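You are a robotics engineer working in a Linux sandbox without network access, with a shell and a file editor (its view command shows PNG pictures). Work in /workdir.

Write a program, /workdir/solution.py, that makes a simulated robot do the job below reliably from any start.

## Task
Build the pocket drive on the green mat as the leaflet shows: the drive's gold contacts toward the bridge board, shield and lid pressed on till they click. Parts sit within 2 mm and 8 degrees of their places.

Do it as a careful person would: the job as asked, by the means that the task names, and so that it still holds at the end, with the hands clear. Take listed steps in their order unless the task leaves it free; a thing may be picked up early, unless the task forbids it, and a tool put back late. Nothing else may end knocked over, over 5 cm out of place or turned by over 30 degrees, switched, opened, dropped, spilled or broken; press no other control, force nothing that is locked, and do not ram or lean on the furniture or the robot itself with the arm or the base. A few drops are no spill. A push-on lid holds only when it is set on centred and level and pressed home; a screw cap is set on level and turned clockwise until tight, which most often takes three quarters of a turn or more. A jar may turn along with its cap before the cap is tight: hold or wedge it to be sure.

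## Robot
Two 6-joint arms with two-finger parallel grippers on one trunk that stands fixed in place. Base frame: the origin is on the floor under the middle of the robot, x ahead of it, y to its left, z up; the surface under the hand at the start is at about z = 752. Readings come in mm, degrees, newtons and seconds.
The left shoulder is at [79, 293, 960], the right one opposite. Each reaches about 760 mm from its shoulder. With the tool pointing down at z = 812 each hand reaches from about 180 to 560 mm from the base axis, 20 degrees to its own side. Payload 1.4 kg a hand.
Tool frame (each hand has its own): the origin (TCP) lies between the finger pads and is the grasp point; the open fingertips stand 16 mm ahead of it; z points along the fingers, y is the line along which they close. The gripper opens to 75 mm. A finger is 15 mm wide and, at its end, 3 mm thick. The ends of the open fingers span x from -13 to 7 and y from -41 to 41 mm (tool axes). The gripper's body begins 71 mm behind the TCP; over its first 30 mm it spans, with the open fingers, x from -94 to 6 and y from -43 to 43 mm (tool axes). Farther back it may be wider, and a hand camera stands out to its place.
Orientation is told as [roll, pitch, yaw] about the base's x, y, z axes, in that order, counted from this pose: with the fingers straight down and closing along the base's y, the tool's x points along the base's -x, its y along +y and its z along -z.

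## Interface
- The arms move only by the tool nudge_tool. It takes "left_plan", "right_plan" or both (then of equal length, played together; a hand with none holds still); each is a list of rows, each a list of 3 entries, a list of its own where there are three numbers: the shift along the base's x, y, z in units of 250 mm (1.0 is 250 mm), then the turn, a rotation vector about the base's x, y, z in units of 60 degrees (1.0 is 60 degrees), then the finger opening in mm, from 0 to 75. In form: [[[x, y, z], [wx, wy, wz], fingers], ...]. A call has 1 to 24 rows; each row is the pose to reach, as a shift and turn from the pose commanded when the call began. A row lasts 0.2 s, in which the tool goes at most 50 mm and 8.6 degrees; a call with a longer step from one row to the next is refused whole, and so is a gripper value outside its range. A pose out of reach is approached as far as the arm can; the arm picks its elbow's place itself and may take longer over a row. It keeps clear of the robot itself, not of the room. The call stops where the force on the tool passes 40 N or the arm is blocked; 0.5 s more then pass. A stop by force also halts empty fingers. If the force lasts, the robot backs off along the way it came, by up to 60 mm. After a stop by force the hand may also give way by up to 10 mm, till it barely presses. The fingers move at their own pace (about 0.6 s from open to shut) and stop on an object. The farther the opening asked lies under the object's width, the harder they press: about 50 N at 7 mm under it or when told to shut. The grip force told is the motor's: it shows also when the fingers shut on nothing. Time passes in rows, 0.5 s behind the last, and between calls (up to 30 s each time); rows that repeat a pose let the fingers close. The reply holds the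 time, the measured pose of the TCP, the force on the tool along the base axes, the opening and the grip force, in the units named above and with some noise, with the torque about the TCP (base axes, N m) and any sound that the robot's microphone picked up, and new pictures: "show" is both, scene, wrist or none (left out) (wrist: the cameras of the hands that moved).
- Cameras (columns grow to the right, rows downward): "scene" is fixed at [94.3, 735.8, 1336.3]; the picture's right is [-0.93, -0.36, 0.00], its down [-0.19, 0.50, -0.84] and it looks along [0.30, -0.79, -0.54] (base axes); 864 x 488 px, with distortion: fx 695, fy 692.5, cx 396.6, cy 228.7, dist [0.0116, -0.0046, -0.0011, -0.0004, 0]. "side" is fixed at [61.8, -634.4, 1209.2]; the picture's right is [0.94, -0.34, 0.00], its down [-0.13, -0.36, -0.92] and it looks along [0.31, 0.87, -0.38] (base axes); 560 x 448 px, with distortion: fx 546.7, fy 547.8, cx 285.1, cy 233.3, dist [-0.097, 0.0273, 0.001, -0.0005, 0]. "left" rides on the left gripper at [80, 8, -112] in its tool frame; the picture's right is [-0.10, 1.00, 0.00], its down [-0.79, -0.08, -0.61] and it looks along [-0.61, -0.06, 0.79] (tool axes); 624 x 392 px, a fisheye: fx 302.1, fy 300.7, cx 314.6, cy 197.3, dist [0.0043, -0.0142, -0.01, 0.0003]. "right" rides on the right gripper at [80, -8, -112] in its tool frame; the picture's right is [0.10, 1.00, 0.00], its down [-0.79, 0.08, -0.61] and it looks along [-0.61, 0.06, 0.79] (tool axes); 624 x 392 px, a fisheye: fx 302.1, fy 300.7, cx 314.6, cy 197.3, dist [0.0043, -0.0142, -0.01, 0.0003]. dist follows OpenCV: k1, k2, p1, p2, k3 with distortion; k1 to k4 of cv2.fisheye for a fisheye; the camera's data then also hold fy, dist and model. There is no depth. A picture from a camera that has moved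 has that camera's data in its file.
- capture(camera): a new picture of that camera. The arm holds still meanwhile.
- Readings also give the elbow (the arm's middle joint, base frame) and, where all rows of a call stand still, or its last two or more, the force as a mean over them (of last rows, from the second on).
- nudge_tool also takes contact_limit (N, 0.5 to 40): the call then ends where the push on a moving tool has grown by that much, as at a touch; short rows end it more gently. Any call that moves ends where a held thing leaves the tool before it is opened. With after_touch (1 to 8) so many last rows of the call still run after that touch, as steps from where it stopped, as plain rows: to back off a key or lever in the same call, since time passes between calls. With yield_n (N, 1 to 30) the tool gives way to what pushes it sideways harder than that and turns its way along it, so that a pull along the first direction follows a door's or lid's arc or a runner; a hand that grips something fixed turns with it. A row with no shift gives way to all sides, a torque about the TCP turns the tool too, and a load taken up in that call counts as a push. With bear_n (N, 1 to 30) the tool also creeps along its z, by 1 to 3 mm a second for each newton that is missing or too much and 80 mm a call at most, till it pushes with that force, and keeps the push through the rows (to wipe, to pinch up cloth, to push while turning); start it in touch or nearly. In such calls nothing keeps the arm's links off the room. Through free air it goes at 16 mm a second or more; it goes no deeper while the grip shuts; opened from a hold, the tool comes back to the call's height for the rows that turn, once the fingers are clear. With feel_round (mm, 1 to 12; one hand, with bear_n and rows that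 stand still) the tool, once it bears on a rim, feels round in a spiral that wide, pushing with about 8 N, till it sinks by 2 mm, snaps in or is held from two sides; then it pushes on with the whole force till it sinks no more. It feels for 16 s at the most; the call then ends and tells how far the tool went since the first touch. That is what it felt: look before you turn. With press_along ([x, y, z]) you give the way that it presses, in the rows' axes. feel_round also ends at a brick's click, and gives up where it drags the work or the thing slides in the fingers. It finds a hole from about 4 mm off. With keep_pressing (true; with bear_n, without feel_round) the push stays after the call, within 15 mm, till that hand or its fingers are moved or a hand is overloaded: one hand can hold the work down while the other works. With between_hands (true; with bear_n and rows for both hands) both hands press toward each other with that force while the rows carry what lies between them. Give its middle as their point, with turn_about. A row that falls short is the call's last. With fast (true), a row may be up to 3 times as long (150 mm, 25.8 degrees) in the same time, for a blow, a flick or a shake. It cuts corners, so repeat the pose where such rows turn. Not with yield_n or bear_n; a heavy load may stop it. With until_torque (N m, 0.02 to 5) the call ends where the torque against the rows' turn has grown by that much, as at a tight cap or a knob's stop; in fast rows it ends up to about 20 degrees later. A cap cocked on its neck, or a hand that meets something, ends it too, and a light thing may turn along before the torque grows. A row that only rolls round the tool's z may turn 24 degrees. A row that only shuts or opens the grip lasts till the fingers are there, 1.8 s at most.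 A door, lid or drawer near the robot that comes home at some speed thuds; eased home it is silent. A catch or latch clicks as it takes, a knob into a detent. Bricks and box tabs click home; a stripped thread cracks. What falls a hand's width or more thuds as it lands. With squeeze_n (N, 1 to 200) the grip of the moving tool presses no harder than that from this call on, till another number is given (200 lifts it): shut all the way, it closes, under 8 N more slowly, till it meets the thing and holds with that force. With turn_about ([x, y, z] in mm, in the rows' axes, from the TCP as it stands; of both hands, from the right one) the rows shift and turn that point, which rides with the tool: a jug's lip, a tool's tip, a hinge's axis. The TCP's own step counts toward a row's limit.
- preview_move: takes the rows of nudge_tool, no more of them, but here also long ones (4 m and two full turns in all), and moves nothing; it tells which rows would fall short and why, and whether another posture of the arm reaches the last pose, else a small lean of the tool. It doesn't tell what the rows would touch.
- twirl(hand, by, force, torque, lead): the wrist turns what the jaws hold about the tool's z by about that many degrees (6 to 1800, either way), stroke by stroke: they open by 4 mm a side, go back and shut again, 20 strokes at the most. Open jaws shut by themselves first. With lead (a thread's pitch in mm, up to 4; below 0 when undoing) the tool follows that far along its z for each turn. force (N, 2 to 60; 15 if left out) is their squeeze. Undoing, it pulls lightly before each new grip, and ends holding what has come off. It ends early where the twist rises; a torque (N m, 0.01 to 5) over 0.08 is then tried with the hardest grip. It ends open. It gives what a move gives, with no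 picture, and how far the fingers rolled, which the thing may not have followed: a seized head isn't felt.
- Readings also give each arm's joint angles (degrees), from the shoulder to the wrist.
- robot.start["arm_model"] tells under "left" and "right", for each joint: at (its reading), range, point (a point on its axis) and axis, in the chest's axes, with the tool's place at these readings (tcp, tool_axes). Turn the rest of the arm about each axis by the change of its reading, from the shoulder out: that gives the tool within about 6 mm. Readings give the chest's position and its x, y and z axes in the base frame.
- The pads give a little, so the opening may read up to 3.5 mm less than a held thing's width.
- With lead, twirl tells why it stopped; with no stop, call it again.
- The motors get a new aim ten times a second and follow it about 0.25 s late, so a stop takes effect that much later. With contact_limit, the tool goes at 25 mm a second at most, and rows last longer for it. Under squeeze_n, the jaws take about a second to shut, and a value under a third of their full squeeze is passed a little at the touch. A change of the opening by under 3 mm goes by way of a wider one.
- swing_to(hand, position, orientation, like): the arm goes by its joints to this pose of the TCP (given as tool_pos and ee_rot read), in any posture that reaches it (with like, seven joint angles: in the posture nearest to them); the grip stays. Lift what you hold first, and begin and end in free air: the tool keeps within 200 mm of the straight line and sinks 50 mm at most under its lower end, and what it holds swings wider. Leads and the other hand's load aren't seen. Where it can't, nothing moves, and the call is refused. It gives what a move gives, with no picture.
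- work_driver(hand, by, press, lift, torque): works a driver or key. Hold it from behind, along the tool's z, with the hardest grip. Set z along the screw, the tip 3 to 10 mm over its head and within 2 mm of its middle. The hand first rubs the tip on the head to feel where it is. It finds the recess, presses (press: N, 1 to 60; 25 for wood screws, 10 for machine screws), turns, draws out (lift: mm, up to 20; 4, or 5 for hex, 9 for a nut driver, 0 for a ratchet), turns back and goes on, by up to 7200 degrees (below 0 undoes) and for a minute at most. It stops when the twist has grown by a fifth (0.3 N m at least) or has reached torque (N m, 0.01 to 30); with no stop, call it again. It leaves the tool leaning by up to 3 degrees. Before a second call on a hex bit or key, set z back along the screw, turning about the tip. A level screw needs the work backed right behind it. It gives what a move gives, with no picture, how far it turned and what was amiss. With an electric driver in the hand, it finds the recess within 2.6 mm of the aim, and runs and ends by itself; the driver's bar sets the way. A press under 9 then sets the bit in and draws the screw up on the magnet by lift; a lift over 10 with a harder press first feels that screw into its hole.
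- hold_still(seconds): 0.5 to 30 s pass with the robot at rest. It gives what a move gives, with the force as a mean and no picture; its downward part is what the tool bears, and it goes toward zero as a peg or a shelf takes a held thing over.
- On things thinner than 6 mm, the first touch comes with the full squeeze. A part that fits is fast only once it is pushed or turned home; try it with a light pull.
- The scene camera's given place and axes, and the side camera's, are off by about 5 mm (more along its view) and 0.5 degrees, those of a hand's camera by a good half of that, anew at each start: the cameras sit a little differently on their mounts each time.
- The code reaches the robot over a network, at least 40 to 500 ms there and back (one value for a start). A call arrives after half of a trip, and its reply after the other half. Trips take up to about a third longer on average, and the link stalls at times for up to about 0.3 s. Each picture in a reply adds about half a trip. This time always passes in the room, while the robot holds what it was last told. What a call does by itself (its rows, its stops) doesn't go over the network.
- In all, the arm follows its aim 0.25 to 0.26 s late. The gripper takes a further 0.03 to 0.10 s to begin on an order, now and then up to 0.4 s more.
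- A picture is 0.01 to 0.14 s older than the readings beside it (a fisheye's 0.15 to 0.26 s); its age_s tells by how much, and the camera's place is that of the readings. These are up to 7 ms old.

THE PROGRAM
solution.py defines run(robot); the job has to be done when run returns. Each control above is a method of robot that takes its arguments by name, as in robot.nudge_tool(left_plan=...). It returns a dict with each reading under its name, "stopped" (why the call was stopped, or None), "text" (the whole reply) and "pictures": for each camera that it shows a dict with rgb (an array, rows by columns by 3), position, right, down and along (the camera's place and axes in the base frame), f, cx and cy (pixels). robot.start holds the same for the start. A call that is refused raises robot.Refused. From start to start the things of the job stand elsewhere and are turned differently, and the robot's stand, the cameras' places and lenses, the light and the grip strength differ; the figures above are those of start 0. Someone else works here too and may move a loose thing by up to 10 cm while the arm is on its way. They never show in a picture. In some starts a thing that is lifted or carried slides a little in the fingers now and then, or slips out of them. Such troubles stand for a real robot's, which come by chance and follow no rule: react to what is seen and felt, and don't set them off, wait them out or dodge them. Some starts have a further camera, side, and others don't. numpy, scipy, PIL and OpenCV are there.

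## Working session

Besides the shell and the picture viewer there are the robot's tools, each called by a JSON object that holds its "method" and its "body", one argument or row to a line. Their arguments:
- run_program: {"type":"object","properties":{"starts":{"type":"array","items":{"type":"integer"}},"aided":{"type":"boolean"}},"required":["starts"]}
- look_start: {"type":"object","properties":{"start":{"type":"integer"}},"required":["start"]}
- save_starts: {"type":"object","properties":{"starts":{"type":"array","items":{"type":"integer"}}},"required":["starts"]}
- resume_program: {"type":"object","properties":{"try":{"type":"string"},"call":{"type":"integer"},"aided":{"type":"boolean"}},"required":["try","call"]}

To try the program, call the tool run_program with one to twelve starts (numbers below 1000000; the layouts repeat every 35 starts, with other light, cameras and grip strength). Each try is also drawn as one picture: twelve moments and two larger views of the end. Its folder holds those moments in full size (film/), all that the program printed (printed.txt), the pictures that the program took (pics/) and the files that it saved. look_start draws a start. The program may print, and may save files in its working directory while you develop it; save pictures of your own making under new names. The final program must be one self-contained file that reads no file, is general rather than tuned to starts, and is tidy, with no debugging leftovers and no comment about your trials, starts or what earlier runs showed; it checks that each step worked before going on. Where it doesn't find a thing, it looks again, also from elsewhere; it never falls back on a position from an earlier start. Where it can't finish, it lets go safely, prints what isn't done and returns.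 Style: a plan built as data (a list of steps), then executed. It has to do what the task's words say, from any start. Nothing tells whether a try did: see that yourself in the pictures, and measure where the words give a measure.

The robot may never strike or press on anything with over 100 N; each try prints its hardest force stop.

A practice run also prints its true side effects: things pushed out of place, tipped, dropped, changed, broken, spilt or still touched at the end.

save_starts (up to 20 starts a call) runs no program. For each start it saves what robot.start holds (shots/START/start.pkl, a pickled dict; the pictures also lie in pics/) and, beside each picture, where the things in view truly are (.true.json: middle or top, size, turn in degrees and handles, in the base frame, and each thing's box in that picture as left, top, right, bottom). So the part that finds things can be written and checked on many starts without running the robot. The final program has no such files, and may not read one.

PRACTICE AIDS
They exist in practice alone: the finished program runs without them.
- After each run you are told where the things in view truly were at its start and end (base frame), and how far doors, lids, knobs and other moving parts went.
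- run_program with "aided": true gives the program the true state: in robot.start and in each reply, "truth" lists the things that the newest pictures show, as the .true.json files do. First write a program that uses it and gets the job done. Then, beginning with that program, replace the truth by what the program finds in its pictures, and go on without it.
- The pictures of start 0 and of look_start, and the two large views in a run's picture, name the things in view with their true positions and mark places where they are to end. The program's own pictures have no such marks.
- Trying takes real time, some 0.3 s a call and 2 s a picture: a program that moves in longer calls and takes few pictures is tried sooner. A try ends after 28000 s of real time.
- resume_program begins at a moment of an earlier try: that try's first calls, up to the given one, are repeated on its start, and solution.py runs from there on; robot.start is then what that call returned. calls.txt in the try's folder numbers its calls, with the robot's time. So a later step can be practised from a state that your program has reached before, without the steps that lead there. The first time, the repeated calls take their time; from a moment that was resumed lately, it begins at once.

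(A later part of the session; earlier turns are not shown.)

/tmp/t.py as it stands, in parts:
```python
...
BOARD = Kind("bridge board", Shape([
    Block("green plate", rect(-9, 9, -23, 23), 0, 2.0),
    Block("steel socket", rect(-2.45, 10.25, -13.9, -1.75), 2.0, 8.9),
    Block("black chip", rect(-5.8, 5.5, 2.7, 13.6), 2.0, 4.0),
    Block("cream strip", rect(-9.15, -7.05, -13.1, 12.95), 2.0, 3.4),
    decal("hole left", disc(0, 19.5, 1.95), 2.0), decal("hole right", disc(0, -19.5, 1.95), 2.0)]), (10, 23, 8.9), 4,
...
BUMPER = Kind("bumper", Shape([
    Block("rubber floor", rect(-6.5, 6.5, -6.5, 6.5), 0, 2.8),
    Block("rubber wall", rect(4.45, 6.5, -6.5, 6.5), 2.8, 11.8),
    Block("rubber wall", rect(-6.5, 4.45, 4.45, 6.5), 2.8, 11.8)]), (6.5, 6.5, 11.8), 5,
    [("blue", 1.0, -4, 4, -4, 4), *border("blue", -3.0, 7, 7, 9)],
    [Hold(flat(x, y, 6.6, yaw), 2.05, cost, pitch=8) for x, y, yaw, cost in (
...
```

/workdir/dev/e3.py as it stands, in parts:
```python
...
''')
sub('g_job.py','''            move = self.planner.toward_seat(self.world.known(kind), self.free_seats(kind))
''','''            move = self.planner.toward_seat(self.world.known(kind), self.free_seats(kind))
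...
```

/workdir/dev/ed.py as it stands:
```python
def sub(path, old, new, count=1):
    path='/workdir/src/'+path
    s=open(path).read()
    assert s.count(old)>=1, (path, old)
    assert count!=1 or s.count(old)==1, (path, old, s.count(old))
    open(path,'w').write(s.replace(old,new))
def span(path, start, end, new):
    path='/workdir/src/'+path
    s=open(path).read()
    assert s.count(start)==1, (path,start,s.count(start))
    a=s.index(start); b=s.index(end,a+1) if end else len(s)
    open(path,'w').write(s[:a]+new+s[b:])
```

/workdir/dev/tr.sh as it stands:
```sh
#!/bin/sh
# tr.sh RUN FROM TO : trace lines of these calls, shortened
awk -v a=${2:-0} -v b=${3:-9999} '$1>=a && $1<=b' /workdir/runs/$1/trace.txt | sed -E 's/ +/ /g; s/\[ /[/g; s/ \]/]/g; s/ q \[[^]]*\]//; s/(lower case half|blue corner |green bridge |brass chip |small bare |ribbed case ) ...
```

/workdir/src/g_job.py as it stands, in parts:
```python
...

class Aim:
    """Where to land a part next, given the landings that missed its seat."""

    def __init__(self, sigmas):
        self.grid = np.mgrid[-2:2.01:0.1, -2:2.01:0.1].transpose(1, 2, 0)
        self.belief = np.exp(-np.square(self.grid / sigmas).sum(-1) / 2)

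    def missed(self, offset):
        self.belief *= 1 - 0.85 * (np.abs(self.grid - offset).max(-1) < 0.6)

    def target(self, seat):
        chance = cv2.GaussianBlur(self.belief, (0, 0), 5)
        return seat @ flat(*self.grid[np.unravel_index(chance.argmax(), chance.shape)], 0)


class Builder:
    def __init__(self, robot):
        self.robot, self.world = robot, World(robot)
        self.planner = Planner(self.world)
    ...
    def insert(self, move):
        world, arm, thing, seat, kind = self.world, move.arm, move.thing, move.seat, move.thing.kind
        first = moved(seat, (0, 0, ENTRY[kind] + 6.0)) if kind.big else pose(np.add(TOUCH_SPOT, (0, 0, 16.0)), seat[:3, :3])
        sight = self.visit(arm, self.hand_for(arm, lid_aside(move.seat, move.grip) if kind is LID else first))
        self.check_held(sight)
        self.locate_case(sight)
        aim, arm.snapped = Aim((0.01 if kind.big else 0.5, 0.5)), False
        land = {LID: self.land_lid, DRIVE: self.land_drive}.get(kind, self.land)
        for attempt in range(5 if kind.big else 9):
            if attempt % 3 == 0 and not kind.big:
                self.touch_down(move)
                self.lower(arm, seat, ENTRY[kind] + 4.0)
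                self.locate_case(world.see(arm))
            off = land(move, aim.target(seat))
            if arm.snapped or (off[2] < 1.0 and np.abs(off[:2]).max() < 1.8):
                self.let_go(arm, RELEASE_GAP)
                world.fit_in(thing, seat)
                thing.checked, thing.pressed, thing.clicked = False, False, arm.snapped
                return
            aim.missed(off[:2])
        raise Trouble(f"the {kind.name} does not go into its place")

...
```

{"method": "run_program", "body": {
  "starts": [182,186,179,181,183,185,187,188,190,191,192,193],
  "aided": true
}}

```text
start 182: the program ran to its end; ended at 468 s after 152 calls; force stops 0; side effects: none; picture: runs/031_start182/film.png
truly, at the start (base frame, mm): lower case half middle [472.0, -128.0, 758.0], turned 99.0 degrees; blue corner bumper middle [447.0, 24.0, 758.0], turned -99.0 degrees; blue corner bumper middle [209.0, 173.0, 758.0], turned 138.0 degrees; blue corner bumper middle [266.0, 104.0, 758.0], turned 68.0 degrees; blue corner bumper middle [404.0, 79.0, 758.0], turned 19.0 degrees; green bridge board middle [365.0, 184.0, 770.0], turned -89.0 degrees; small bare drive middle [435.0, 186.0, 770.0], turned -89.0 degrees; brass chip shield middle [315.0, 183.0, 769.0], turned -89.0 degrees; ribbed case lid middle [342.0, -86.0, 758.0], turned 47.0 degrees; parts board middle [385.0, 185.0, 761.0], turned -89.0 degrees; donor board middle [265.0, -285.0, 770.0], turned -90.0 degrees; board rest middle [265.0, -285.0, 759.0], turned -90.0 degrees; head stack middle [275.0, 373.0, 773.0], turned -90.0 degrees; burnt board middle [450.0, -280.0, 756.0], turned -90.0 degrees; clear service cover middle [445.0, 420.0, 773.0], turned -90.0 degrees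; parts board middle [275.0, 420.0, 764.0], turned -90.0 degrees
truly, at the end (base frame, mm): lower case half middle [298.0, 7.0, 758.0], turned -122.0 degrees; blue corner bumper middle [342.0, 35.0, 761.0], turned -32.0 degrees; blue corner bumper middle [265.0, -1.0, 761.0], turned 148.0 degrees; blue corner bumper middle [302.0, 59.0, 761.0], turned 58.0 degrees; blue corner bumper middle [304.0, -25.0, 761.0], turned -122.0 degrees; green bridge board middle [275.0, -29.0, 761.0], turned -122.0 degrees; small bare drive middle [303.0, 16.0, 762.0], turned -122.0 degrees; brass chip shield middle [282.0, -33.0, 761.0], turned -123.0 degrees; ribbed case lid middle [298.0, 7.0, 765.0], turned -122.0 degrees; head stack middle [275.0, 373.0, 773.0], turned -90.0 degrees; brass thumb screw middle [240.0, -430.0, 773.0], turned -90.0 degrees; blue magnet yoke middle [275.0, 436.0, 769.0], turned -90.0 degrees; parts board middle [275.0, 420.0, 764.0], turned -90.0 degrees; donor board middle [265.0, -285.0, 770.0], turned -90.0 degrees; silver magnet yoke middle [275.0, 478.0, 771.0], turned -90.0 degrees; screw rest middle [240.0, -430.0, 759.0], turned -90.0 degrees
The pocket drive is built.

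start 186: the program ran to its end; ended at 712 s after 218 calls; force stops 0; side effects: none; picture: runs/031_start186/film.png
truly, at the start (base frame, mm): lower case half middle [591.0, 109.0, 758.0], turned 96.0 degrees; blue corner bumper middle [445.0, 81.0, 758.0], turned -73.0 degrees; blue corner bumper middle [367.0, 46.0, 758.0], turned -5.0 degrees; blue corner bumper middle [441.0, -47.0, 758.0], turned 15.0 degrees; blue corner bumper middle [409.0, 111.0, 758.0], turned -27.0 degrees; green bridge board middle [436.0, 256.0, 770.0], turned -96.0 degrees; small bare drive middle [505.0, 250.0, 770.0], turned -96.0 degrees; brass chip shield middle [386.0, 262.0, 769.0], turned -96.0 degrees; ribbed case lid middle [568.0, -46.0, 758.0], turned -51.0 degrees; parts board middle [456.0, 255.0, 761.0], turned -96.0 degrees; donor board middle [365.0, -235.0, 770.0], turned -90.0 degrees; head stack middle [375.0, 423.0, 773.0], turned -90.0 degrees; board rest middle [365.0, -235.0, 759.0], turned -90.0 degrees; parts board middle [375.0, 470.0, 764.0], turned -90.0 degrees; blue magnet yoke middle [375.0, 486.0, 769.0], turned -90.0 degrees; silver magnet yoke middle [375.0, 528.0, 771.0], turned -90.0 degrees
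truly, at the end (base frame, mm): lower case half middle [339.0, -58.0, 758.0], turned 54.0 degrees; blue corner bumper middle [293.0, -82.0, 761.0], turned 144.0 degrees; blue corner bumper middle [335.0, -25.0, 761.0], turned 54.0 degrees; blue corner bumper middle [330.0, -109.0, 761.0], turned -126.0 degrees; blue corner bumper middle [372.0, -52.0, 761.0], turned -36.0 degrees; green bridge board middle [365.0, -24.0, 761.0], turned 53.0 degrees; small bare drive middle [333.0, -67.0, 762.0], turned 54.0 degrees; brass chip shield middle [358.0, -19.0, 761.0], turned 53.0 degrees; ribbed case lid middle [339.0, -58.0, 764.0], turned 54.0 degrees; brass thumb screw middle [340.0, -380.0, 773.0], turned -90.0 degrees; screw rest middle [340.0, -380.0, 759.0], turned -90.0 degrees; head stack middle [375.0, 423.0, 773.0], turned -90.0 degrees; parts board middle [375.0, 470.0, 764.0], turned -90.0 degrees; donor board middle [365.0, -235.0, 770.0], turned -90.0 degrees; board rest middle [365.0, -235.0, 759.0], turned -90.0 degrees; parts board middle [456.0, 255.0, 761.0], turned -96.0 degrees
shield over the chip: the chip shield does not go into its place
The pocket drive is built.

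start 179: the program ran to its end; ended at 800 s after 254 calls; force stops 0; side effects: none; picture: runs/031_start179/film.png
truly, at the start (base frame, mm): lower case half middle [600.0, -28.0, 758.0], turned 123.0 degrees; blue corner bumper middle [365.0, -60.0, 758.0], turned -146.0 degrees; blue corner bumper middle [468.0, -142.0, 758.0], turned 84.0 degrees; blue corner bumper middle [467.0, -99.0, 758.0], turned -122.0 degrees; blue corner bumper middle [377.0, -131.0, 758.0], turned -159.0 degrees; green bridge board middle [464.0, 171.0, 770.0], turned -90.0 degrees; small bare drive middle [534.0, 172.0, 770.0], turned -90.0 degrees; brass chip shield middle [414.0, 171.0, 769.0], turned -90.0 degrees; ribbed case lid middle [541.0, -176.0, 758.0], turned -102.0 degrees; donor board middle [415.0, -335.0, 770.0], turned -90.0 degrees; board rest middle [415.0, -335.0, 759.0], turned -90.0 degrees; parts board middle [484.0, 172.0, 761.0], turned -90.0 degrees; head stack middle [425.0, 323.0, 773.0], turned -90.0 degrees; parts board middle [425.0, 370.0, 764.0], turned -90.0 degrees; brass thumb screw middle [390.0, -480.0, 773.0], turned -90.0 degrees; blue magnet yoke middle [425.0, 386.0, 769.0], turned -90.0 degrees
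truly, at the end (base frame, mm): lower case half middle [405.0, 39.0, 758.0], turned 149.0 degrees; blue corner bumper middle [433.0, -5.0, 761.0], turned -121.0 degrees; blue corner bumper middle [396.0, 71.0, 761.0], turned 58.0 degrees; blue corner bumper middle [456.0, 35.0, 761.0], turned -31.0 degrees; blue corner bumper middle [372.0, 32.0, 761.0], turned 149.0 degrees; green bridge board middle [368.0, 61.0, 761.0], turned 149.0 degrees; small bare drive middle [414.0, 33.0, 762.0], turned 149.0 degrees; brass chip shield middle [365.0, 54.0, 761.0], turned 149.0 degrees; ribbed case lid middle [405.0, 39.0, 764.0], turned 149.0 degrees; donor board middle [415.0, -335.0, 770.0], turned -90.0 degrees; brass thumb screw middle [390.0, -480.0, 773.0], turned -90.0 degrees; blue magnet yoke middle [425.0, 386.0, 769.0], turned -90.0 degrees; head stack middle [425.0, 323.0, 773.0], turned -90.0 degrees; silver magnet yoke middle [425.0, 428.0, 771.0], turned -90.0 degrees; board rest middle [415.0, -335.0, 759.0], turned -90.0 degrees; parts board middle [425.0, 370.0, 764.0], turned -90.0 degrees
bumper 2 into its pocket: the bumper does not go into its place
bumper 4 into its pocket: the bumper does not go into its place
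The pocket drive is built.

start 181: the program ran to its end; ended at 553 s after 170 calls; force stops 0; side effects: none; picture: runs/031_start181/film.png
truly, at the start (base frame, mm): lower case half middle [487.0, -7.0, 758.0], turned 61.0 degrees; blue corner bumper middle [594.0, 27.0, 758.0], turned -85.0 degrees; blue corner bumper middle [320.0, 60.0, 758.0], turned -160.0 degrees; blue corner bumper middle [347.0, 94.0, 758.0], turned 35.0 degrees; blue corner bumper middle [301.0, 187.0, 758.0], turned -20.0 degrees; green bridge board middle [460.0, 198.0, 770.0], turned -91.0 degrees; small bare drive middle [530.0, 198.0, 770.0], turned -91.0 degrees; brass chip shield middle [410.0, 200.0, 769.0], turned -91.0 degrees; ribbed case lid middle [361.0, -42.0, 758.0], turned 58.0 degrees; parts board middle [480.0, 199.0, 761.0], turned -91.0 degrees; head stack middle [375.0, 373.0, 773.0], turned -90.0 degrees; parts board middle [375.0, 420.0, 764.0], turned -90.0 degrees; blue magnet yoke middle [375.0, 436.0, 769.0], turned -90.0 degrees; donor board middle [365.0, -285.0, 770.0], turned -90.0 degrees; silver magnet yoke middle [375.0, 478.0, 771.0], turned -90.0 degrees; board rest middle [365.0, -285.0, 759.0], turned -90.0 degrees
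truly, at the end (base frame, mm): lower case half middle [436.0, 61.0, 758.0], turned -30.0 degrees; blue corner bumper middle [446.0, 28.0, 761.0], turned -120.0 degrees; blue corner bumper middle [385.0, 64.0, 761.0], turned 150.0 degrees; blue corner bumper middle [408.0, 104.0, 761.0], turned 60.0 degrees; blue corner bumper middle [469.0, 68.0, 761.0], turned -30.0 degrees; green bridge board middle [473.0, 39.0, 761.0], turned -31.0 degrees; small bare drive middle [427.0, 65.0, 762.0], turned -30.0 degrees; brass chip shield middle [477.0, 46.0, 761.0], turned -31.0 degrees; ribbed case lid middle [436.0, 61.0, 765.0], turned -30.0 degrees; brass thumb screw middle [340.0, -430.0, 773.0], turned -90.0 degrees; head stack middle [375.0, 373.0, 773.0], turned -90.0 degrees; screw rest middle [340.0, -430.0, 759.0], turned -90.0 degrees; blue magnet yoke middle [375.0, 436.0, 769.0], turned -90.0 degrees; donor board middle [365.0, -285.0, 770.0], turned -90.0 degrees; parts board middle [375.0, 420.0, 764.0], turned -90.0 degrees; silver magnet yoke middle [375.0, 478.0, 771.0], turned -90.0 degrees
The pocket drive is built.

start 183: the program ran to its end; ended at 759 s after 254 calls; force stops 0; side effects: none; picture: runs/031_start183/film.png
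truly, at the start (base frame, mm): lower case half middle [381.0, 95.0, 758.0], turned -93.0 degrees; blue corner bumper middle [517.0, -119.0, 758.0], turned -127.0 degrees; blue corner bumper middle [485.0, -42.0, 758.0], turned -162.0 degrees; blue corner bumper middle [503.0, -194.0, 758.0], turned 21.0 degrees; blue corner bumper middle [384.0, -29.0, 758.0], turned -141.0 degrees; green bridge board middle [519.0, 70.0, 770.0], turned -101.0 degrees; small bare drive middle [587.0, 57.0, 770.0], turned -101.0 degrees; brass chip shield middle [470.0, 81.0, 769.0], turned -101.0 degrees; ribbed case lid middle [601.0, -88.0, 758.0], turned -70.0 degrees; head stack middle [425.0, 273.0, 773.0], turned -90.0 degrees; donor board middle [415.0, -385.0, 770.0], turned -90.0 degrees; board rest middle [415.0, -385.0, 759.0], turned -90.0 degrees; parts board middle [538.0, 67.0, 761.0], turned -101.0 degrees; parts board middle [425.0, 320.0, 764.0], turned -90.0 degrees; blue magnet yoke middle [425.0, 336.0, 769.0], turned -90.0 degrees; silver magnet yoke middle [425.0, 378.0, 771.0], turned -90.0 degrees
truly, at the end (base frame, mm): lower case half middle [379.0, 99.0, 758.0], turned -94.0 degrees; blue corner bumper middle [359.0, 147.0, 761.0], turned 86.0 degrees; blue corner bumper middle [405.0, 144.0, 761.0], turned -4.0 degrees; blue corner bumper middle [354.0, 77.0, 761.0], turned 176.0 degrees; blue corner bumper middle [400.0, 74.0, 761.0], turned -94.0 degrees; green bridge board middle [376.0, 57.0, 761.0], turned -94.0 degrees; small bare drive middle [380.0, 110.0, 762.0], turned -94.0 degrees; brass chip shield middle [384.0, 57.0, 761.0], turned -4.0 degrees; ribbed case lid middle [379.0, 99.0, 764.0], turned -94.0 degrees; donor board middle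 [415.0, -385.0, 770.0], turned -90.0 degrees; silver magnet yoke middle [425.0, 378.0, 771.0], turned -90.0 degrees; blue magnet yoke middle [425.0, 336.0, 769.0], turned -90.0 degrees; board rest middle [415.0, -385.0, 759.0], turned -90.0 degrees; parts board middle [425.0, 320.0, 764.0], turned -90.0 degrees; brass thumb screw middle [390.0, -530.0, 773.0], turned -90.0 degrees; head stack middle [425.0, 273.0, 773.0], turned -90.0 degrees
drive between the bumpers, contacts toward the board: the right arm stopped: stopped in row 5 (right hand): the held thi
The pocket drive is built.

start 185: the program ran to its end; ended at 567 s after 188 calls; force stops 0; side effects: none; picture: runs/031_start185/film.png
truly, at the start (base frame, mm): lower case half middle [563.0, -23.0, 758.0], turned 74.0 degrees; blue corner bumper middle [286.0, -142.0, 758.0], turned 82.0 degrees; blue corner bumper middle [504.0, -150.0, 758.0], turned 11.0 degrees; blue corner bumper middle [402.0, -226.0, 758.0], turned -5.0 degrees; blue corner bumper middle [576.0, -170.0, 758.0], turned 136.0 degrees; green bridge board middle [365.0, 56.0, 770.0], turned -81.0 degrees; small bare drive middle [434.0, 68.0, 770.0], turned -81.0 degrees; brass chip shield middle [315.0, 49.0, 769.0], turned -81.0 degrees; ribbed case lid middle [401.0, -132.0, 758.0], turned -47.0 degrees; parts board middle [384.0, 60.0, 761.0], turned -81.0 degrees; head stack middle [375.0, 273.0, 773.0], turned -90.0 degrees; donor board middle [365.0, -385.0, 770.0], turned -90.0 degrees; board rest middle [365.0, -385.0, 759.0], turned -90.0 degrees; parts board middle [375.0, 320.0, 764.0], turned -90.0 degrees; blue magnet yoke middle [375.0, 336.0, 769.0], turned -90.0 degrees; burnt board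 middle [550.0, -380.0, 756.0], turned -90.0 degrees
truly, at the end (base frame, mm): lower case half middle [485.0, -235.0, 758.0], turned -1.0 degrees; blue corner bumper middle [509.0, -212.0, 761.0], turned -2.0 degrees; blue corner bumper middle [438.0, -257.0, 761.0], turned 179.0 degrees; blue corner bumper middle [439.0, -211.0, 761.0], turned 89.0 degrees; blue corner bumper middle [509.0, -258.0, 761.0], turned -92.0 degrees; green bridge board middle [528.0, -236.0, 761.0], turned -1.0 degrees; small bare drive middle [473.0, -235.0, 762.0], turned -1.0 degrees; brass chip shield middle [527.0, -228.0, 761.0], turned -90.0 degrees; ribbed case lid middle [485.0, -235.0, 764.0], turned -1.0 degrees; donor board middle [365.0, -385.0, 770.0], turned -90.0 degrees; silver magnet yoke middle [375.0, 378.0, 771.0], turned -90.0 degrees; blue magnet yoke middle [375.0, 336.0, 769.0], turned -90.0 degrees; board rest middle [365.0, -385.0, 759.0], turned -90.0 degrees; parts board middle [375.0, 320.0, 764.0], turned -90.0 degrees; head stack middle [375.0, 273.0, 773.0], turned -90.0 degrees; brass thumb screw middle [340.0, -530.0, 773.0], turned -90.0 degrees
The pocket drive is built.

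start 187: the program ran to its end; ended at 611 s after 184 calls; force stops 0; side effects: none; picture: runs/031_start187/film.png
truly, at the start (base frame, mm): lower case half middle [423.0, -45.0, 758.0], turned -150.0 degrees; blue corner bumper middle [341.0, 287.0, 758.0], turned 69.0 degrees; blue corner bumper middle [391.0, 313.0, 758.0], turned 164.0 degrees; blue corner bumper middle [342.0, 171.0, 758.0], turned -42.0 degrees; blue corner bumper middle [626.0, 46.0, 758.0], turned -4.0 degrees; green bridge board middle [468.0, 198.0, 770.0], turned -79.0 degrees; small bare drive middle [537.0, 212.0, 770.0], turned -79.0 degrees; brass chip shield middle [419.0, 190.0, 769.0], turned -79.0 degrees; ribbed case lid middle [625.0, -63.0, 758.0], turned -129.0 degrees; blue magnet yoke middle [425.0, 486.0, 769.0], turned -90.0 degrees; silver magnet yoke middle [425.0, 528.0, 771.0], turned -90.0 degrees; head stack middle [425.0, 423.0, 773.0], turned -90.0 degrees; parts board middle [425.0, 470.0, 764.0], turned -90.0 degrees; donor board middle [415.0, -235.0, 770.0], turned -90.0 degrees; board rest middle [415.0, -235.0, 759.0], turned -90.0 degrees; white air filter middle [400.0, 650.0, 760.0], turned -100.0 degrees
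truly, at the end (base frame, mm): lower case half middle [413.0, 39.0, 758.0], turned -121.0 degrees; blue corner bumper middle [420.0, 6.0, 761.0], turned -120.0 degrees; blue corner bumper middle [380.0, 30.0, 761.0], turned 149.0 degrees; blue corner bumper middle [456.0, 67.0, 761.0], turned -30.0 degrees; blue corner bumper middle [416.0, 91.0, 761.0], turned 60.0 degrees; green bridge board middle [391.0, 2.0, 761.0], turned -121.0 degrees; small bare drive middle [417.0, 48.0, 762.0], turned -120.0 degrees; brass chip shield middle [398.0, -1.0, 761.0], turned -122.0 degrees; ribbed case lid middle [413.0, 39.0, 764.0], turned -120.0 degrees; brass thumb screw middle [390.0, -380.0, 773.0], turned -90.0 degrees; screw rest middle [390.0, -380.0, 759.0], turned -90.0 degrees; head stack middle [425.0, 423.0, 773.0], turned -90.0 degrees; blue magnet yoke middle [425.0, 486.0, 769.0], turned -90.0 degrees; parts board middle [425.0, 470.0, 764.0], turned -90.0 degrees; donor board middle [415.0, -235.0, 770.0], turned -90.0 degrees; silver magnet yoke middle [425.0, 528.0, 771.0], turned -90.0 degrees
The pocket drive is built.

start 188: the program ran to its end; ended at 950 s after 290 calls; force stops 1, the hardest at 40 N; side effects: none; picture: runs/031_start188/film.png
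truly, at the start (base frame, mm): lower case half middle [587.0, 60.0, 758.0], turned -73.0 degrees; blue corner bumper middle [379.0, 264.0, 758.0], turned 150.0 degrees; blue corner bumper middle [383.0, -53.0, 758.0], turned -90.0 degrees; blue corner bumper middle [477.0, 86.0, 758.0], turned -71.0 degrees; blue corner bumper middle [318.0, 82.0, 758.0], turned 96.0 degrees; green bridge board middle [510.0, 193.0, 770.0], turned -91.0 degrees; small bare drive middle [580.0, 193.0, 770.0], turned -91.0 degrees; brass chip shield middle [460.0, 194.0, 769.0], turned -91.0 degrees; ribbed case lid middle [524.0, -97.0, 758.0], turned -42.0 degrees; head stack middle [375.0, 373.0, 773.0], turned -90.0 degrees; parts board middle [530.0, 193.0, 761.0], turned -91.0 degrees; parts board middle [375.0, 420.0, 764.0], turned -90.0 degrees; blue magnet yoke middle [375.0, 436.0, 769.0], turned -90.0 degrees; donor board middle [365.0, -285.0, 770.0], turned -90.0 degrees; board rest middle [365.0, -285.0, 759.0], turned -90.0 degrees; silver magnet yoke middle [375.0, 478.0, 771.0], turned -90.0 degrees
truly, at the end (base frame, mm): lower case half middle [360.0, 100.0, 758.0], turned -30.0 degrees; blue corner bumper middle [309.0, 103.0, 761.0], turned 150.0 degrees; blue corner bumper middle [332.0, 143.0, 761.0], turned 60.0 degrees; blue corner bumper middle [393.0, 108.0, 761.0], turned -30.0 degrees; blue corner bumper middle [370.0, 68.0, 761.0], turned -120.0 degrees; green bridge board middle [397.0, 79.0, 761.0], turned -30.0 degrees; small bare drive middle [351.0, 105.0, 762.0], turned -30.0 degrees; brass chip shield middle [401.0, 86.0, 761.0], turned -30.0 degrees; ribbed case lid middle [360.0, 100.0, 764.0], turned -30.0 degrees; brass thumb screw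 middle [340.0, -430.0, 773.0], turned -90.0 degrees; head stack middle [375.0, 373.0, 773.0], turned -90.0 degrees; blue magnet yoke middle [375.0, 436.0, 769.0], turned -90.0 degrees; screw rest middle [340.0, -430.0, 759.0], turned -90.0 degrees; parts board middle [375.0, 420.0, 764.0], turned -90.0 degrees; donor board middle [365.0, -285.0, 770.0], turned -90.0 degrees; silver magnet yoke middle [375.0, 478.0, 771.0], turned -90.0 degrees
check the bumpers: a bumper sits askew
bumper 4 into its pocket: the right arm stopped: stopped in row 1 (right hand): the force on the tool passed its limit a
drive between the bumpers, contacts toward the board: the left arm stopped: stopped in row 9 (left hand): the held thing
lid on: the right arm stopped: stopped in row 3 (right hand): the held thing left the tool; the commanded pose is now th
The pocket drive is built.

start 190: the program ran to its end; ended at 1037 s after 304 calls; force stops 0; side effects: none; picture: runs/031_start190/film.png
truly, at the start (base frame, mm): lower case half middle [487.0, 14.0, 758.0], turned 104.0 degrees; blue corner bumper middle [270.0, 39.0, 758.0], turned -175.0 degrees; blue corner bumper middle [367.0, -133.0, 758.0], turned 95.0 degrees; blue corner bumper middle [307.0, 65.0, 758.0], turned -120.0 degrees; blue corner bumper middle [255.0, 85.0, 758.0], turned 145.0 degrees; green bridge board middle [415.0, 193.0, 770.0], turned -90.0 degrees; small bare drive middle [485.0, 193.0, 770.0], turned -90.0 degrees; brass chip shield middle [365.0, 193.0, 769.0], turned -90.0 degrees; ribbed case lid middle [310.0, -32.0, 758.0], turned -165.0 degrees; parts board middle [435.0, 193.0, 761.0], turned -90.0 degrees; donor board middle [315.0, -285.0, 770.0], turned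 -90.0 degrees; board rest middle [315.0, -285.0, 759.0], turned -90.0 degrees; head stack middle [325.0, 373.0, 773.0], turned -90.0 degrees; burnt board middle [500.0, -280.0, 756.0], turned -90.0 degrees; parts board middle [325.0, 420.0, 764.0], turned -90.0 degrees; blue magnet yoke middle [325.0, 436.0, 769.0], turned -90.0 degrees
truly, at the end (base frame, mm): lower case half middle [422.0, 47.0, 758.0], turned -31.0 degrees; blue corner bumper middle [394.0, 90.0, 761.0], turned 59.0 degrees; blue corner bumper middle [370.0, 51.0, 761.0], turned 149.0 degrees; blue corner bumper middle [454.0, 54.0, 761.0], turned -32.0 degrees; blue corner bumper middle [430.0, 14.0, 761.0], turned -121.0 degrees; green bridge board middle [458.0, 24.0, 761.0], turned -32.0 degrees; small bare drive middle [412.0, 52.0, 762.0], turned -31.0 degrees; brass chip shield middle [462.0, 32.0, 761.0], turned -32.0 degrees; ribbed case lid middle [422.0, 47.0, 764.0], turned -31.0 degrees; head stack middle [325.0, 373.0, 773.0], turned -90.0 degrees; brass thumb screw middle [290.0, -430.0, 773.0], turned -90.0 degrees; blue magnet yoke middle [325.0, 436.0, 769.0], turned -90.0 degrees; donor board middle [315.0, -285.0, 770.0], turned -90.0 degrees; screw rest middle [290.0, -430.0, 759.0], turned -90.0 degrees; parts board middle [325.0, 420.0, 764.0], turned -90.0 degrees; silver magnet yoke middle [325.0, 478.0, 771.0], turned -90.0 degrees
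drive between the bumpers, contacts toward the board: the left arm stopped: stopped in row 13 (left hand): the held thin
stand up parts that fell or sit askew: the left arm stopped: stopped in row 9 (left hand): the held thing left the tool;
check the bumpers: a bumper sits askew
The pocket drive is built.

start 191: the program ran to its end; ended at 536 s after 180 calls; force stops 0; side effects: none; picture: runs/031_start191/film.png
truly, at the start (base frame, mm): lower case half middle [551.0, -83.0, 758.0], turned -47.0 degrees; blue corner bumper middle [439.0, -45.0, 758.0], turned -137.0 degrees; blue corner bumper middle [351.0, -12.0, 758.0], turned 62.0 degrees; blue corner bumper middle [422.0, -232.0, 758.0], turned -22.0 degrees; blue corner bumper middle [478.0, -230.0, 758.0], turned -91.0 degrees; green bridge board middle [501.0, 94.0, 770.0], turned -96.0 degrees; small bare drive middle [571.0, 88.0, 770.0], turned -96.0 degrees; brass chip shield middle [452.0, 100.0, 769.0], turned -96.0 degrees; ribbed case lid middle [423.0, -128.0, 758.0], turned -86.0 degrees; silver magnet yoke middle [375.0, 378.0, 771.0], turned -90.0 degrees; donor board middle [365.0, -385.0, 770.0], turned -90.0 degrees; white air filter middle [350.0, 500.0, 760.0], turned -100.0 degrees; board rest middle [365.0, -385.0, 759.0], turned -90.0 degrees; blue magnet yoke middle [375.0, 336.0, 769.0], turned -90.0 degrees; parts board middle [375.0, 320.0, 764.0], turned -90.0 degrees; head stack middle [375.0, 273.0, 773.0], turned -90.0 degrees
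truly, at the end (base frame, mm): lower case half middle [349.0, 52.0, 758.0], turned 177.0 degrees; blue corner bumper middle [326.0, 76.0, 761.0], turned 87.0 degrees; blue corner bumper middle [394.0, 27.0, 761.0], turned -93.0 degrees; blue corner bumper middle [396.0, 73.0, 761.0], turned -3.0 degrees; blue corner bumper middle [324.0, 30.0, 761.0], turned 177.0 degrees; green bridge board middle [306.0, 54.0, 761.0], turned 177.0 degrees; small bare drive middle [360.0, 52.0, 762.0], turned 177.0 degrees; brass chip shield middle [306.0, 46.0, 761.0], turned 178.0 degrees; ribbed case lid middle [349.0, 52.0, 764.0], turned 177.0 degrees; donor board middle [365.0, -385.0, 770.0], turned -90.0 degrees; silver magnet yoke middle [375.0, 378.0, 771.0], turned -90.0 degrees; blue magnet yoke middle [375.0, 336.0, 769.0], turned -90.0 degrees; board rest middle [365.0, -385.0, 759.0], turned -90.0 degrees; parts board middle [375.0, 320.0, 764.0], turned -90.0 degrees; head stack middle [375.0, 273.0, 773.0], turned -90.0 degrees; white air filter middle [350.0, 500.0, 760.0], turned -100.0 degrees
The pocket drive is built.

start 192: the program ran to its end; ended at 716 s after 216 calls; force stops 0; side effects: none; picture: runs/031_start192/film.png
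truly, at the start (base frame, mm): lower case half middle [586.0, -15.0, 758.0], turned 100.0 degrees; blue corner bumper middle [368.0, 194.0, 758.0], turned 72.0 degrees; blue corner bumper middle [511.0, -73.0, 758.0], turned 24.0 degrees; blue corner bumper middle [431.0, 187.0, 758.0], turned -129.0 degrees; blue corner bumper middle [428.0, 65.0, 758.0], turned 83.0 degrees; green bridge board middle [538.0, 132.0, 770.0], turned -90.0 degrees; small bare drive middle [608.0, 132.0, 770.0], turned -90.0 degrees; brass chip shield middle [488.0, 133.0, 769.0], turned -90.0 degrees; ribbed case lid middle [433.0, -111.0, 758.0], turned -87.0 degrees; silver magnet yoke middle [425.0, 428.0, 771.0], turned -90.0 degrees; white air filter middle [400.0, 550.0, 760.0], turned -100.0 degrees; blue magnet yoke middle [425.0, 386.0, 769.0], turned -90.0 degrees; donor board middle [415.0, -335.0, 770.0], turned -90.0 degrees; board rest middle [415.0, -335.0, 759.0], turned -90.0 degrees; parts board middle [425.0, 370.0, 764.0], turned -90.0 degrees; head stack middle [425.0, 323.0, 773.0], turned -90.0 degrees
truly, at the end (base frame, mm): lower case half middle [358.0, -23.0, 758.0], turned 91.0 degrees; blue corner bumper middle [380.0, 1.0, 761.0], turned 1.0 degrees; blue corner bumper middle [381.0, -69.0, 761.0], turned -89.0 degrees; blue corner bumper middle [335.0, -70.0, 761.0], turned -178.0 degrees; blue corner bumper middle [334.0, 1.0, 761.0], turned 91.0 degrees; green bridge board middle [357.0, 20.0, 761.0], turned 91.0 degrees; small bare drive middle [358.0, -34.0, 762.0], turned 91.0 degrees; brass chip shield middle [349.0, 19.0, 761.0], turned 1.0 degrees; ribbed case lid middle [358.0, -23.0, 764.0], turned 91.0 degrees; donor board middle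 [415.0, -335.0, 770.0], turned -90.0 degrees; brass thumb screw middle [390.0, -480.0, 773.0], turned -90.0 degrees; blue magnet yoke middle [425.0, 386.0, 769.0], turned -90.0 degrees; head stack middle [425.0, 323.0, 773.0], turned -90.0 degrees; silver magnet yoke middle [425.0, 428.0, 771.0], turned -90.0 degrees; board rest middle [415.0, -335.0, 759.0], turned -90.0 degrees; parts board middle [425.0, 370.0, 764.0], turned -90.0 degrees
lid on: the case is not where it was
The pocket drive is built.

start 193: the program ran to its end; ended at 558 s after 191 calls; force stops 0; side effects: none; picture: runs/031_start193/film.png
truly, at the start (base frame, mm): lower case half middle [451.0, 34.0, 758.0], turned 170.0 degrees; blue corner bumper middle [613.0, 142.0, 758.0], turned -67.0 degrees; blue corner bumper middle [299.0, 144.0, 758.0], turned 4.0 degrees; blue corner bumper middle [582.0, -127.0, 758.0], turned -65.0 degrees; blue corner bumper middle [545.0, 28.0, 758.0], turned -66.0 degrees; green bridge board middle [465.0, 142.0, 770.0], turned -90.0 degrees; small bare drive middle [535.0, 143.0, 770.0], turned -90.0 degrees; brass chip shield middle [415.0, 143.0, 769.0], turned -90.0 degrees; ribbed case lid middle [418.0, -164.0, 758.0], turned 175.0 degrees; parts board middle [485.0, 143.0, 761.0], turned -90.0 degrees; head stack middle [375.0, 323.0, 773.0], turned -90.0 degrees; donor board middle [365.0, -335.0, 770.0], turned -90.0 degrees; board rest middle [365.0, -335.0, 759.0], turned -90.0 degrees; parts board middle [375.0, 370.0, 764.0], turned -90.0 degrees; blue magnet yoke middle [375.0, 386.0, 769.0], turned -90.0 degrees; silver magnet yoke middle [375.0, 428.0, 771.0], turned -90.0 degrees
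truly, at the end (base frame, mm): lower case half middle [357.0, -3.0, 758.0], turned -149.0 degrees; blue corner bumper middle [324.0, 4.0, 761.0], turned 121.0 degrees; blue corner bumper middle [348.0, -35.0, 761.0], turned -149.0 degrees; blue corner bumper middle [408.0, 1.0, 761.0], turned -60.0 degrees; blue corner bumper middle [385.0, 40.0, 761.0], turned 31.0 degrees; green bridge board middle [320.0, -25.0, 761.0], turned -149.0 degrees; small bare drive middle [366.0, 2.0, 762.0], turned -149.0 degrees; brass chip shield middle [325.0, -32.0, 761.0], turned -150.0 degrees; ribbed case lid middle [357.0, -3.0, 765.0], turned -149.0 degrees; blue magnet yoke middle [375.0, 386.0, 769.0], turned -90.0 degrees; donor board middle [365.0, -335.0, 770.0], turned -90.0 degrees; head stack middle [375.0, 323.0, 773.0], turned -90.0 degrees; silver magnet yoke middle [375.0, 428.0, 771.0], turned -90.0 degrees; brass thumb screw middle [340.0, -480.0, 773.0], turned -90.0 degrees; parts board middle [375.0, 370.0, 764.0], turned -90.0 degrees; board rest middle [365.0, -335.0, 759.0], turned -90.0 degrees
The pocket drive is built.
```

```bash
cd /workdir; ls runs/031_start188; V='view|tips|update' W=150 dev/tr.sh 031_start188 0 999 | grep -B22 -A3 "force on the tool" | cut -c1-150 | grep -v "truth" | head -40
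```

```text
calls.pkl
calls.txt
film
film.png
fits.pkl
pics
printed.txt
solution.py
trace.txt
154 ===== bridge board onto its pins
154 ===== check the bridge board
155 . l 504.60 [334.3 76.3 794.3 -120.] miss [0.1 0.3 0.3] F [-0.4 -1. 1.2] w 74.30 0.10 PIC 
155 checked bridge board [-0.32 0.41 0.05 2.78 2.72 0.19] 1.64 False
156 . l 510.00 [382.3 73.6 796.7 -30.] miss [0.8 0.6 2.6] F [0.3 1.2 0.6] w 74.30 0.00 PIC 
156 checked bridge board [0.11 0.28 -0.18 2.15 -0.02 0.68] 0.69 True
156 ===== shield over the chip
156 ===== press the shield till it clicks
156 ===== bumper 1 into its pocket
156 ===== bumper 2 into its pocket
156 ===== bumper 3 into its pocket
156 ===== bumper 4 into its pocket
156 move right bumper [-7.8 5.5 6.6 0. 0. 0.] [308.8 101.44 754.33 0.01 -0. 150.03] 2.16 True
157 . l 512.00 [382.7 73. 805.6 -30.1] miss [0.9 0.3 -0.6] F [-0.1 0.1 -0.2] w 74.30 0.00 
158 . l 515.00 [301.9 383.9 950.1 -1.5] miss [3.3 1.5 1.7] F [0.5 -0.3 0.7] w 74.30 0.00 
159 . r 520.10 [300.7 23.8 780.5 59.3] miss [-0.2 -0.8 1.6] F [0.2 -0.4 0.8] w 74.80 0.00 PIC 
159 pick bumper [309.63 28.58 752. -0. -0. 59.21] moved 0.57 0.37
160 . r 523.50 [300.6 24.7 780.3 59.6] miss [0.9 -0.3 0.4] F [-1.4 -1.8 1.3] w 13.90 0.10 
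161 . r 525.30 [302. 25.1 759.4 59.2] miss [0.7 0.1 1.7] F [-0.5 -1.2 1.2] w 13.90 0.00 
162 . r 527.60 [301.7 24.8 759.7 59.4] miss [0.8 -0.1 2.] F [-1. 0.8 0.9] w 13.90 0.20 
163 . r 528.70 [303. 24.1 761.8 59.5] miss [2.1 -0.8 4.2] F [-1.3 -2.6 1.] w 1.50 9.00 stopped in row 1 (right hand): the force on the tool passed its
163 TROUBLE the right arm stopped: stopped in row 1 (right hand): the force on the tool passed its limit at 40 N (the readings are from after the stop
164 . r 530.60 [303.2 24.3 762. 59.5] miss [0.2 0.2 -0.3] F [-0.8 -0.3 -0.6] w 8.00 0.00 stops so far: 1, the hardest at 40 N
165 . r 531.60 [302.4 24.2 788.3 59.6] miss [-0.4 -0.3 -4.] F [-0.7 -2.1 -0.2] w 8.00 0.00 stops so far: 1, the hardest at 40 N
165 ===== find the parts
```

```bash
cd /workdir; for r in 186 179; do echo == $r; V='view|tips|update|held| \. [lr] ' W=190 dev/tr.sh 031_start$r 0 999 | grep -B24 "TROUBLE" | sed -E 's/truth half [^|]*\|/T/; s/\| board in[^|]*//; s/bumper [0-9]+,-?[0-9]+ y[^|]*\|?//g' | cut -c1-125 | grep -E "landed|touch|TROUBLE|shield in|bumper in" | head -24; done
```

```text
== 186
44 touch pressing 3.13 grip off by -2.78
50 touch pressing 2.46 grip off by -1.33
52 T board in 44.4,-0.1 y0 t21 z2 | shield in 44.2,7.9 y-90 t0 z9
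52 landed chip shield [0.78 1.9 3.16 0.41 -0.28 -0.43] pressing 4.76
53 T board in 43.9,0.7 y-1 t6 z4 | shield in 43.2,9.6 y-90 t0 z8
53 landed chip shield [-0.78 1.26 1.64 0.56 0.06 -0.03] pressing 4.28
54 T board in 43.3,-0.5 y-1 t5 z4 | shield in 42.3,8.4 y-88 t0 z7
54 landed chip shield [0.19 1.17 2.8 0.73 -0.08 2.02] pressing 4.15
55 touch pressing 4.79 grip off by -1.41
57 T board in 43.3,-0.5 y-1 t9 z3 | shield in 43.6,8.1 y-90 t1 z7
57 landed chip shield [0.14 1.23 1.17 0.72 -0.12 0.25] pressing 3.11
58 T board in 43.8,0.2 y0 t7 z3 | shield in 42.5,9.0 y-88 t1 z7
58 landed chip shield [-0.47 0.8 1.56 0.51 -0.07 1.12] pressing 3.49
59 T board in 43.0,-0.4 y-1 t6 z4 | shield in 40.3,8.7 y-89 t0 z8
59 landed chip shield [-0.56 -1.4 1.85 0.01 0.04 0.73] pressing 4.46
60 touch pressing 3.73 grip off by -1.53
62 T board in 43.8,0.2 y0 t22 z2 | shield in 43.7,7.4 y-90 t0 z9
62 landed chip shield [0.92 2. 3.3 0.19 0.04 -0.01] pressing 5.15
63 T board in 43.0,-0.4 y-1 t12 z3 | shield in 43.1,8.2 y-90 t0 z7
63 landed chip shield [-0.17 1.68 1.48 0.34 0.28 -0.34] pressing 4.20
64 T board in 43.0,0.3 y-1 t0 z4 | shield in 41.8,10.6 y-89 t1 z8
64 landed chip shield [-1.52 -0.75 1.78 0.19 0.12 0.23] pressing 4.18
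64 TROUBLE the chip shield does not go into its place 
== 179
86 touch pressing 3.48 grip off by -3.62
92 touch pressing 2.86 grip off by -0.46
94 T bumper in -45.7,23.2 y90 t0 z2 |  bumper in 24.2,22.1 y0 t1 z4 | 
94 landed bumper [0.31 -0.02 2.87 -0.06 -0.27 0.09] pressing 4.59
95 T bumper in -45.7,23.2 y90 t0 z2 |  bumper in 24.7,21.2 y-1 t3 z4 | 
95 landed bumper [0.59 -1.2 3.06 -0.34 -0.63 -0.01] pressing 5.15
96 T bumper in -45.7,23.2 y90 t0 z2 |  bumper in 25.1,22.6 y-1 t1 z4 | 
96 landed bumper [0.43 -0.26 3. -0.37 -0.58 -0.03] pressing 5.16
97 touch pressing 4.88 grip off by -0.41
99 T bumper in -45.7,23.2 y90 t0 z2 |  bumper in 24.2,22.1 y-1 t0 z2 | 
99 landed bumper [-0.03 0.32 1.32 0.2 -0.32 -0.01] pressing 3.49
100 T bumper in -45.7,23.2 y90 t0 z2 |  bumper in 23.8,20.7 y-1 t2 z4 | 
100 landed bumper [-0.56 -1.35 2.84 0.05 -0.62 0.13] pressing 4.74
101 T bumper in -45.7,23.2 y90 t0 z2 |  bumper in 24.7,21.2 y-1 t3 z4 | 
101 landed bumper [0.47 -0.43 3.03 -0.17 -0.67 0.13] pressing 5.24
102 touch pressing 4.56 grip off by -0.54
104 T bumper in -45.7,23.2 y90 t0 z2 |  bumper in 24.6,23.4 y-1 t1 z2 | 
104 landed bumper [-0.15 0.79 1.53 -0.19 -0.18 -0.01] pressing 3.46
105 T bumper in -46.2,24.1 y90 t0 z2 |  bumper in 22.0,21.9 y-1 t1 z5 | 
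105 landed bumper [-1.84 -1.06 3.45 -0.38 -0.24 -0.23] pressing 5.34
106 T bumper in -46.2,24.1 y90 t0 z2 |  bumper in 23.7,22.9 y-1 t1 z2 | 
106 landed bumper [-0.26 0.53 1.4 -0.01 -0.55 0.01] pressing 3.96
106 TROUBLE the bumper does not go into its place 
159 truth bumper in -46.7,23.3 y90 t0 z2 |  bumper in -46.1,-24.2 y-179 t0 z2 | bumper in 23.8,22.5 y1 t0 z2
```

```bash
cd /workdir/dev; cat > e5.py <<'EOF'
from ed import *
span('g_job.py','class Aim:','    def target(self, seat)','''class Aim:
    """Where to land a part next, given the landings that missed its seat."""

    def __init__(self, kind):
        self.kind, self.heights = kind, []
        self.grid = np.mgrid[-2:2.01:0.1, -2:2.01:0.1].transpose(1, 2, 0)
        self.belief = np.exp(-np.square(self.grid / (0.01 if kind.big else 0.5, 0.5)).sum(-1) / 2)

    def seated(self, off):
        """Whether a landing is at the height of the seat, or near it and a clear step below all that missed."""
        sank = self.kind in (BOARD, BUMPER) and len(self.heights) >= 2 and off[2] < min(1.7, min(self.heights) - 1.1)
        return (off[2] < 1.0 or sank) and np.abs(off[:2]).max() < 1.8

    def missed(self, off):
        self.heights.append(off[2])
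        self.belief *= 1 - 0.85 * (np.abs(self.grid - off[:2]).max(-1) < 0.6)

''')
sub('g_job.py','Aim((0.01 if kind.big else 0.5, 0.5)), False','Aim(kind), False')
sub('g_job.py','if arm.snapped or (off[2] < 1.0 and np.abs(off[:2]).max() < 1.8):','if arm.snapped or aim.seated(off):')
sub('g_job.py','aim.missed(off[:2])','aim.missed(off)')
EOF
python e5.py; cd ..; ./build.sh; for r in 188 190; do echo == $r; V='view|tips|update|held| \. [lr] ' W=230 dev/tr.sh 031_start$r 0 999 | grep -B7 "sits askew" | cut -c1-230; done; V='view|tips' W=160 dev/tr.sh 031_start192 0 999 | grep -B9 "TROUBLE"
```

```text
2640 solution.py
== 188
129 checked bumper [-0.04 -0.07 0.2 -0.53 0.97 -0.33] 0.37 True
133 checked bridge board [0.18 0.12 -0.31 0.91 0.39 0.35] 0.12 True
133 checked bumper [-0.29 -0.05 0.42 -0.65 0.75 0.47] 0.58 True
133 checked bumper [-0.28 -2.02 2.07 -9.04 -0.64 -0.5] 3.17 False
133 checked bumper [-0.25 0.08 0.29 -1.14 2.59 -0.] 0.71 True
133 checked bumper [0.06 -0.01 0.24 -0.05 0.88 -0.27] 0.35 True
133 truth bumper in -46.2,-22.0 y179 t12 z2 | bumper in -46.6,22.7 y90 t0 z2 | bumper in 23.7,22.9 y0 t0 z2 | bumper in 23.8,-23.2 y-90 t0 z2 | board in 42.5,0.3 y0 t0 z4 | drive 580,193 y-91 t0 z14 | shield in 41.6,7.9 y0 t0 z6
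133 TROUBLE a bumper sits askew 
== 190
202 checked bumper [-0.37 0.12 0.26 -1.98 1.19 -0.] 0.62 True
202 checked bumper [-0.38 -0.25 0.19 0.4 2.5 0.3] 0.52 True
206 checked bumper [0.02 -5.52 1.85 -13.01 1.12 4.32] 3.45 False
206 checked bumper [-0.29 -0.57 0.58 -1.44 0.45 -0.66] 0.79 True
206 checked bumper [-0.29 0.19 0.13 -1.47 0.81 0.1] 0.39 True
206 checked bumper [-0.32 -0.52 0.26 -1.65 1.41 0.07] 0.60 True
206 truth bumper in -46.2,23.0 y90 t0 z2 | bumper in -45.9,-22.8 y-180 t0 z2 | bumper in 24.2,19.8 y4 t15 z2 | bumper in 23.7,-22.9 y-90 t0 z2 | board in 43.0,0.9 y1 t0 z4 | drive 296,83 y60 t0 z0 | shield in 41.9,8.5 y1 t0 z6
206 TROUBLE a bumper sits askew 
173 . r 562.70 [463.8 -74.1 757.5 -87.3] miss [-0.4 0.1 2.] F [-0.3 0.4 1.7] w 75.20 0.10 
174 . r 564.10 [463.6 -74.8 755.9 -87.5] miss [-0.6 -0.6 0.4] F [0.3 0.3 0.3] w 63.40 27.70 
174 gripped [0.12 -0.84 -0.8 -0.16 0.01 -0.21] 63.40 63.60
175 . r 565.50 [463.4 -75.1 767.4 -87.5] miss [-0.7 -0.9 -2.1] F [0.3 0.4 -0.6] w 63.40 27.30 PIC 
175 held lid [-0.44 0.38 0.02 0.29 -0.97 -0.16] 0.35 0.87
176 . r 572.60 [363.2 11.5 799.4 85.5] miss [0.3 1.5 2.] F [-0.8 -1.5 0.6] w 63.40 27.90 
177 . r 575.00 [360.1 19.5 772.1 90.9] miss [0.7 2.1 1.8] F [0.6 0.5 -0.1] w 63.40 27.80 PIC 
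177 held lid [-1.64 0.15 2.62 0.32 0.72 -0.18] 0.36 0.86
177 not measured case (0.21 0.05 True)
177 TROUBLE the case is not where it was 
```

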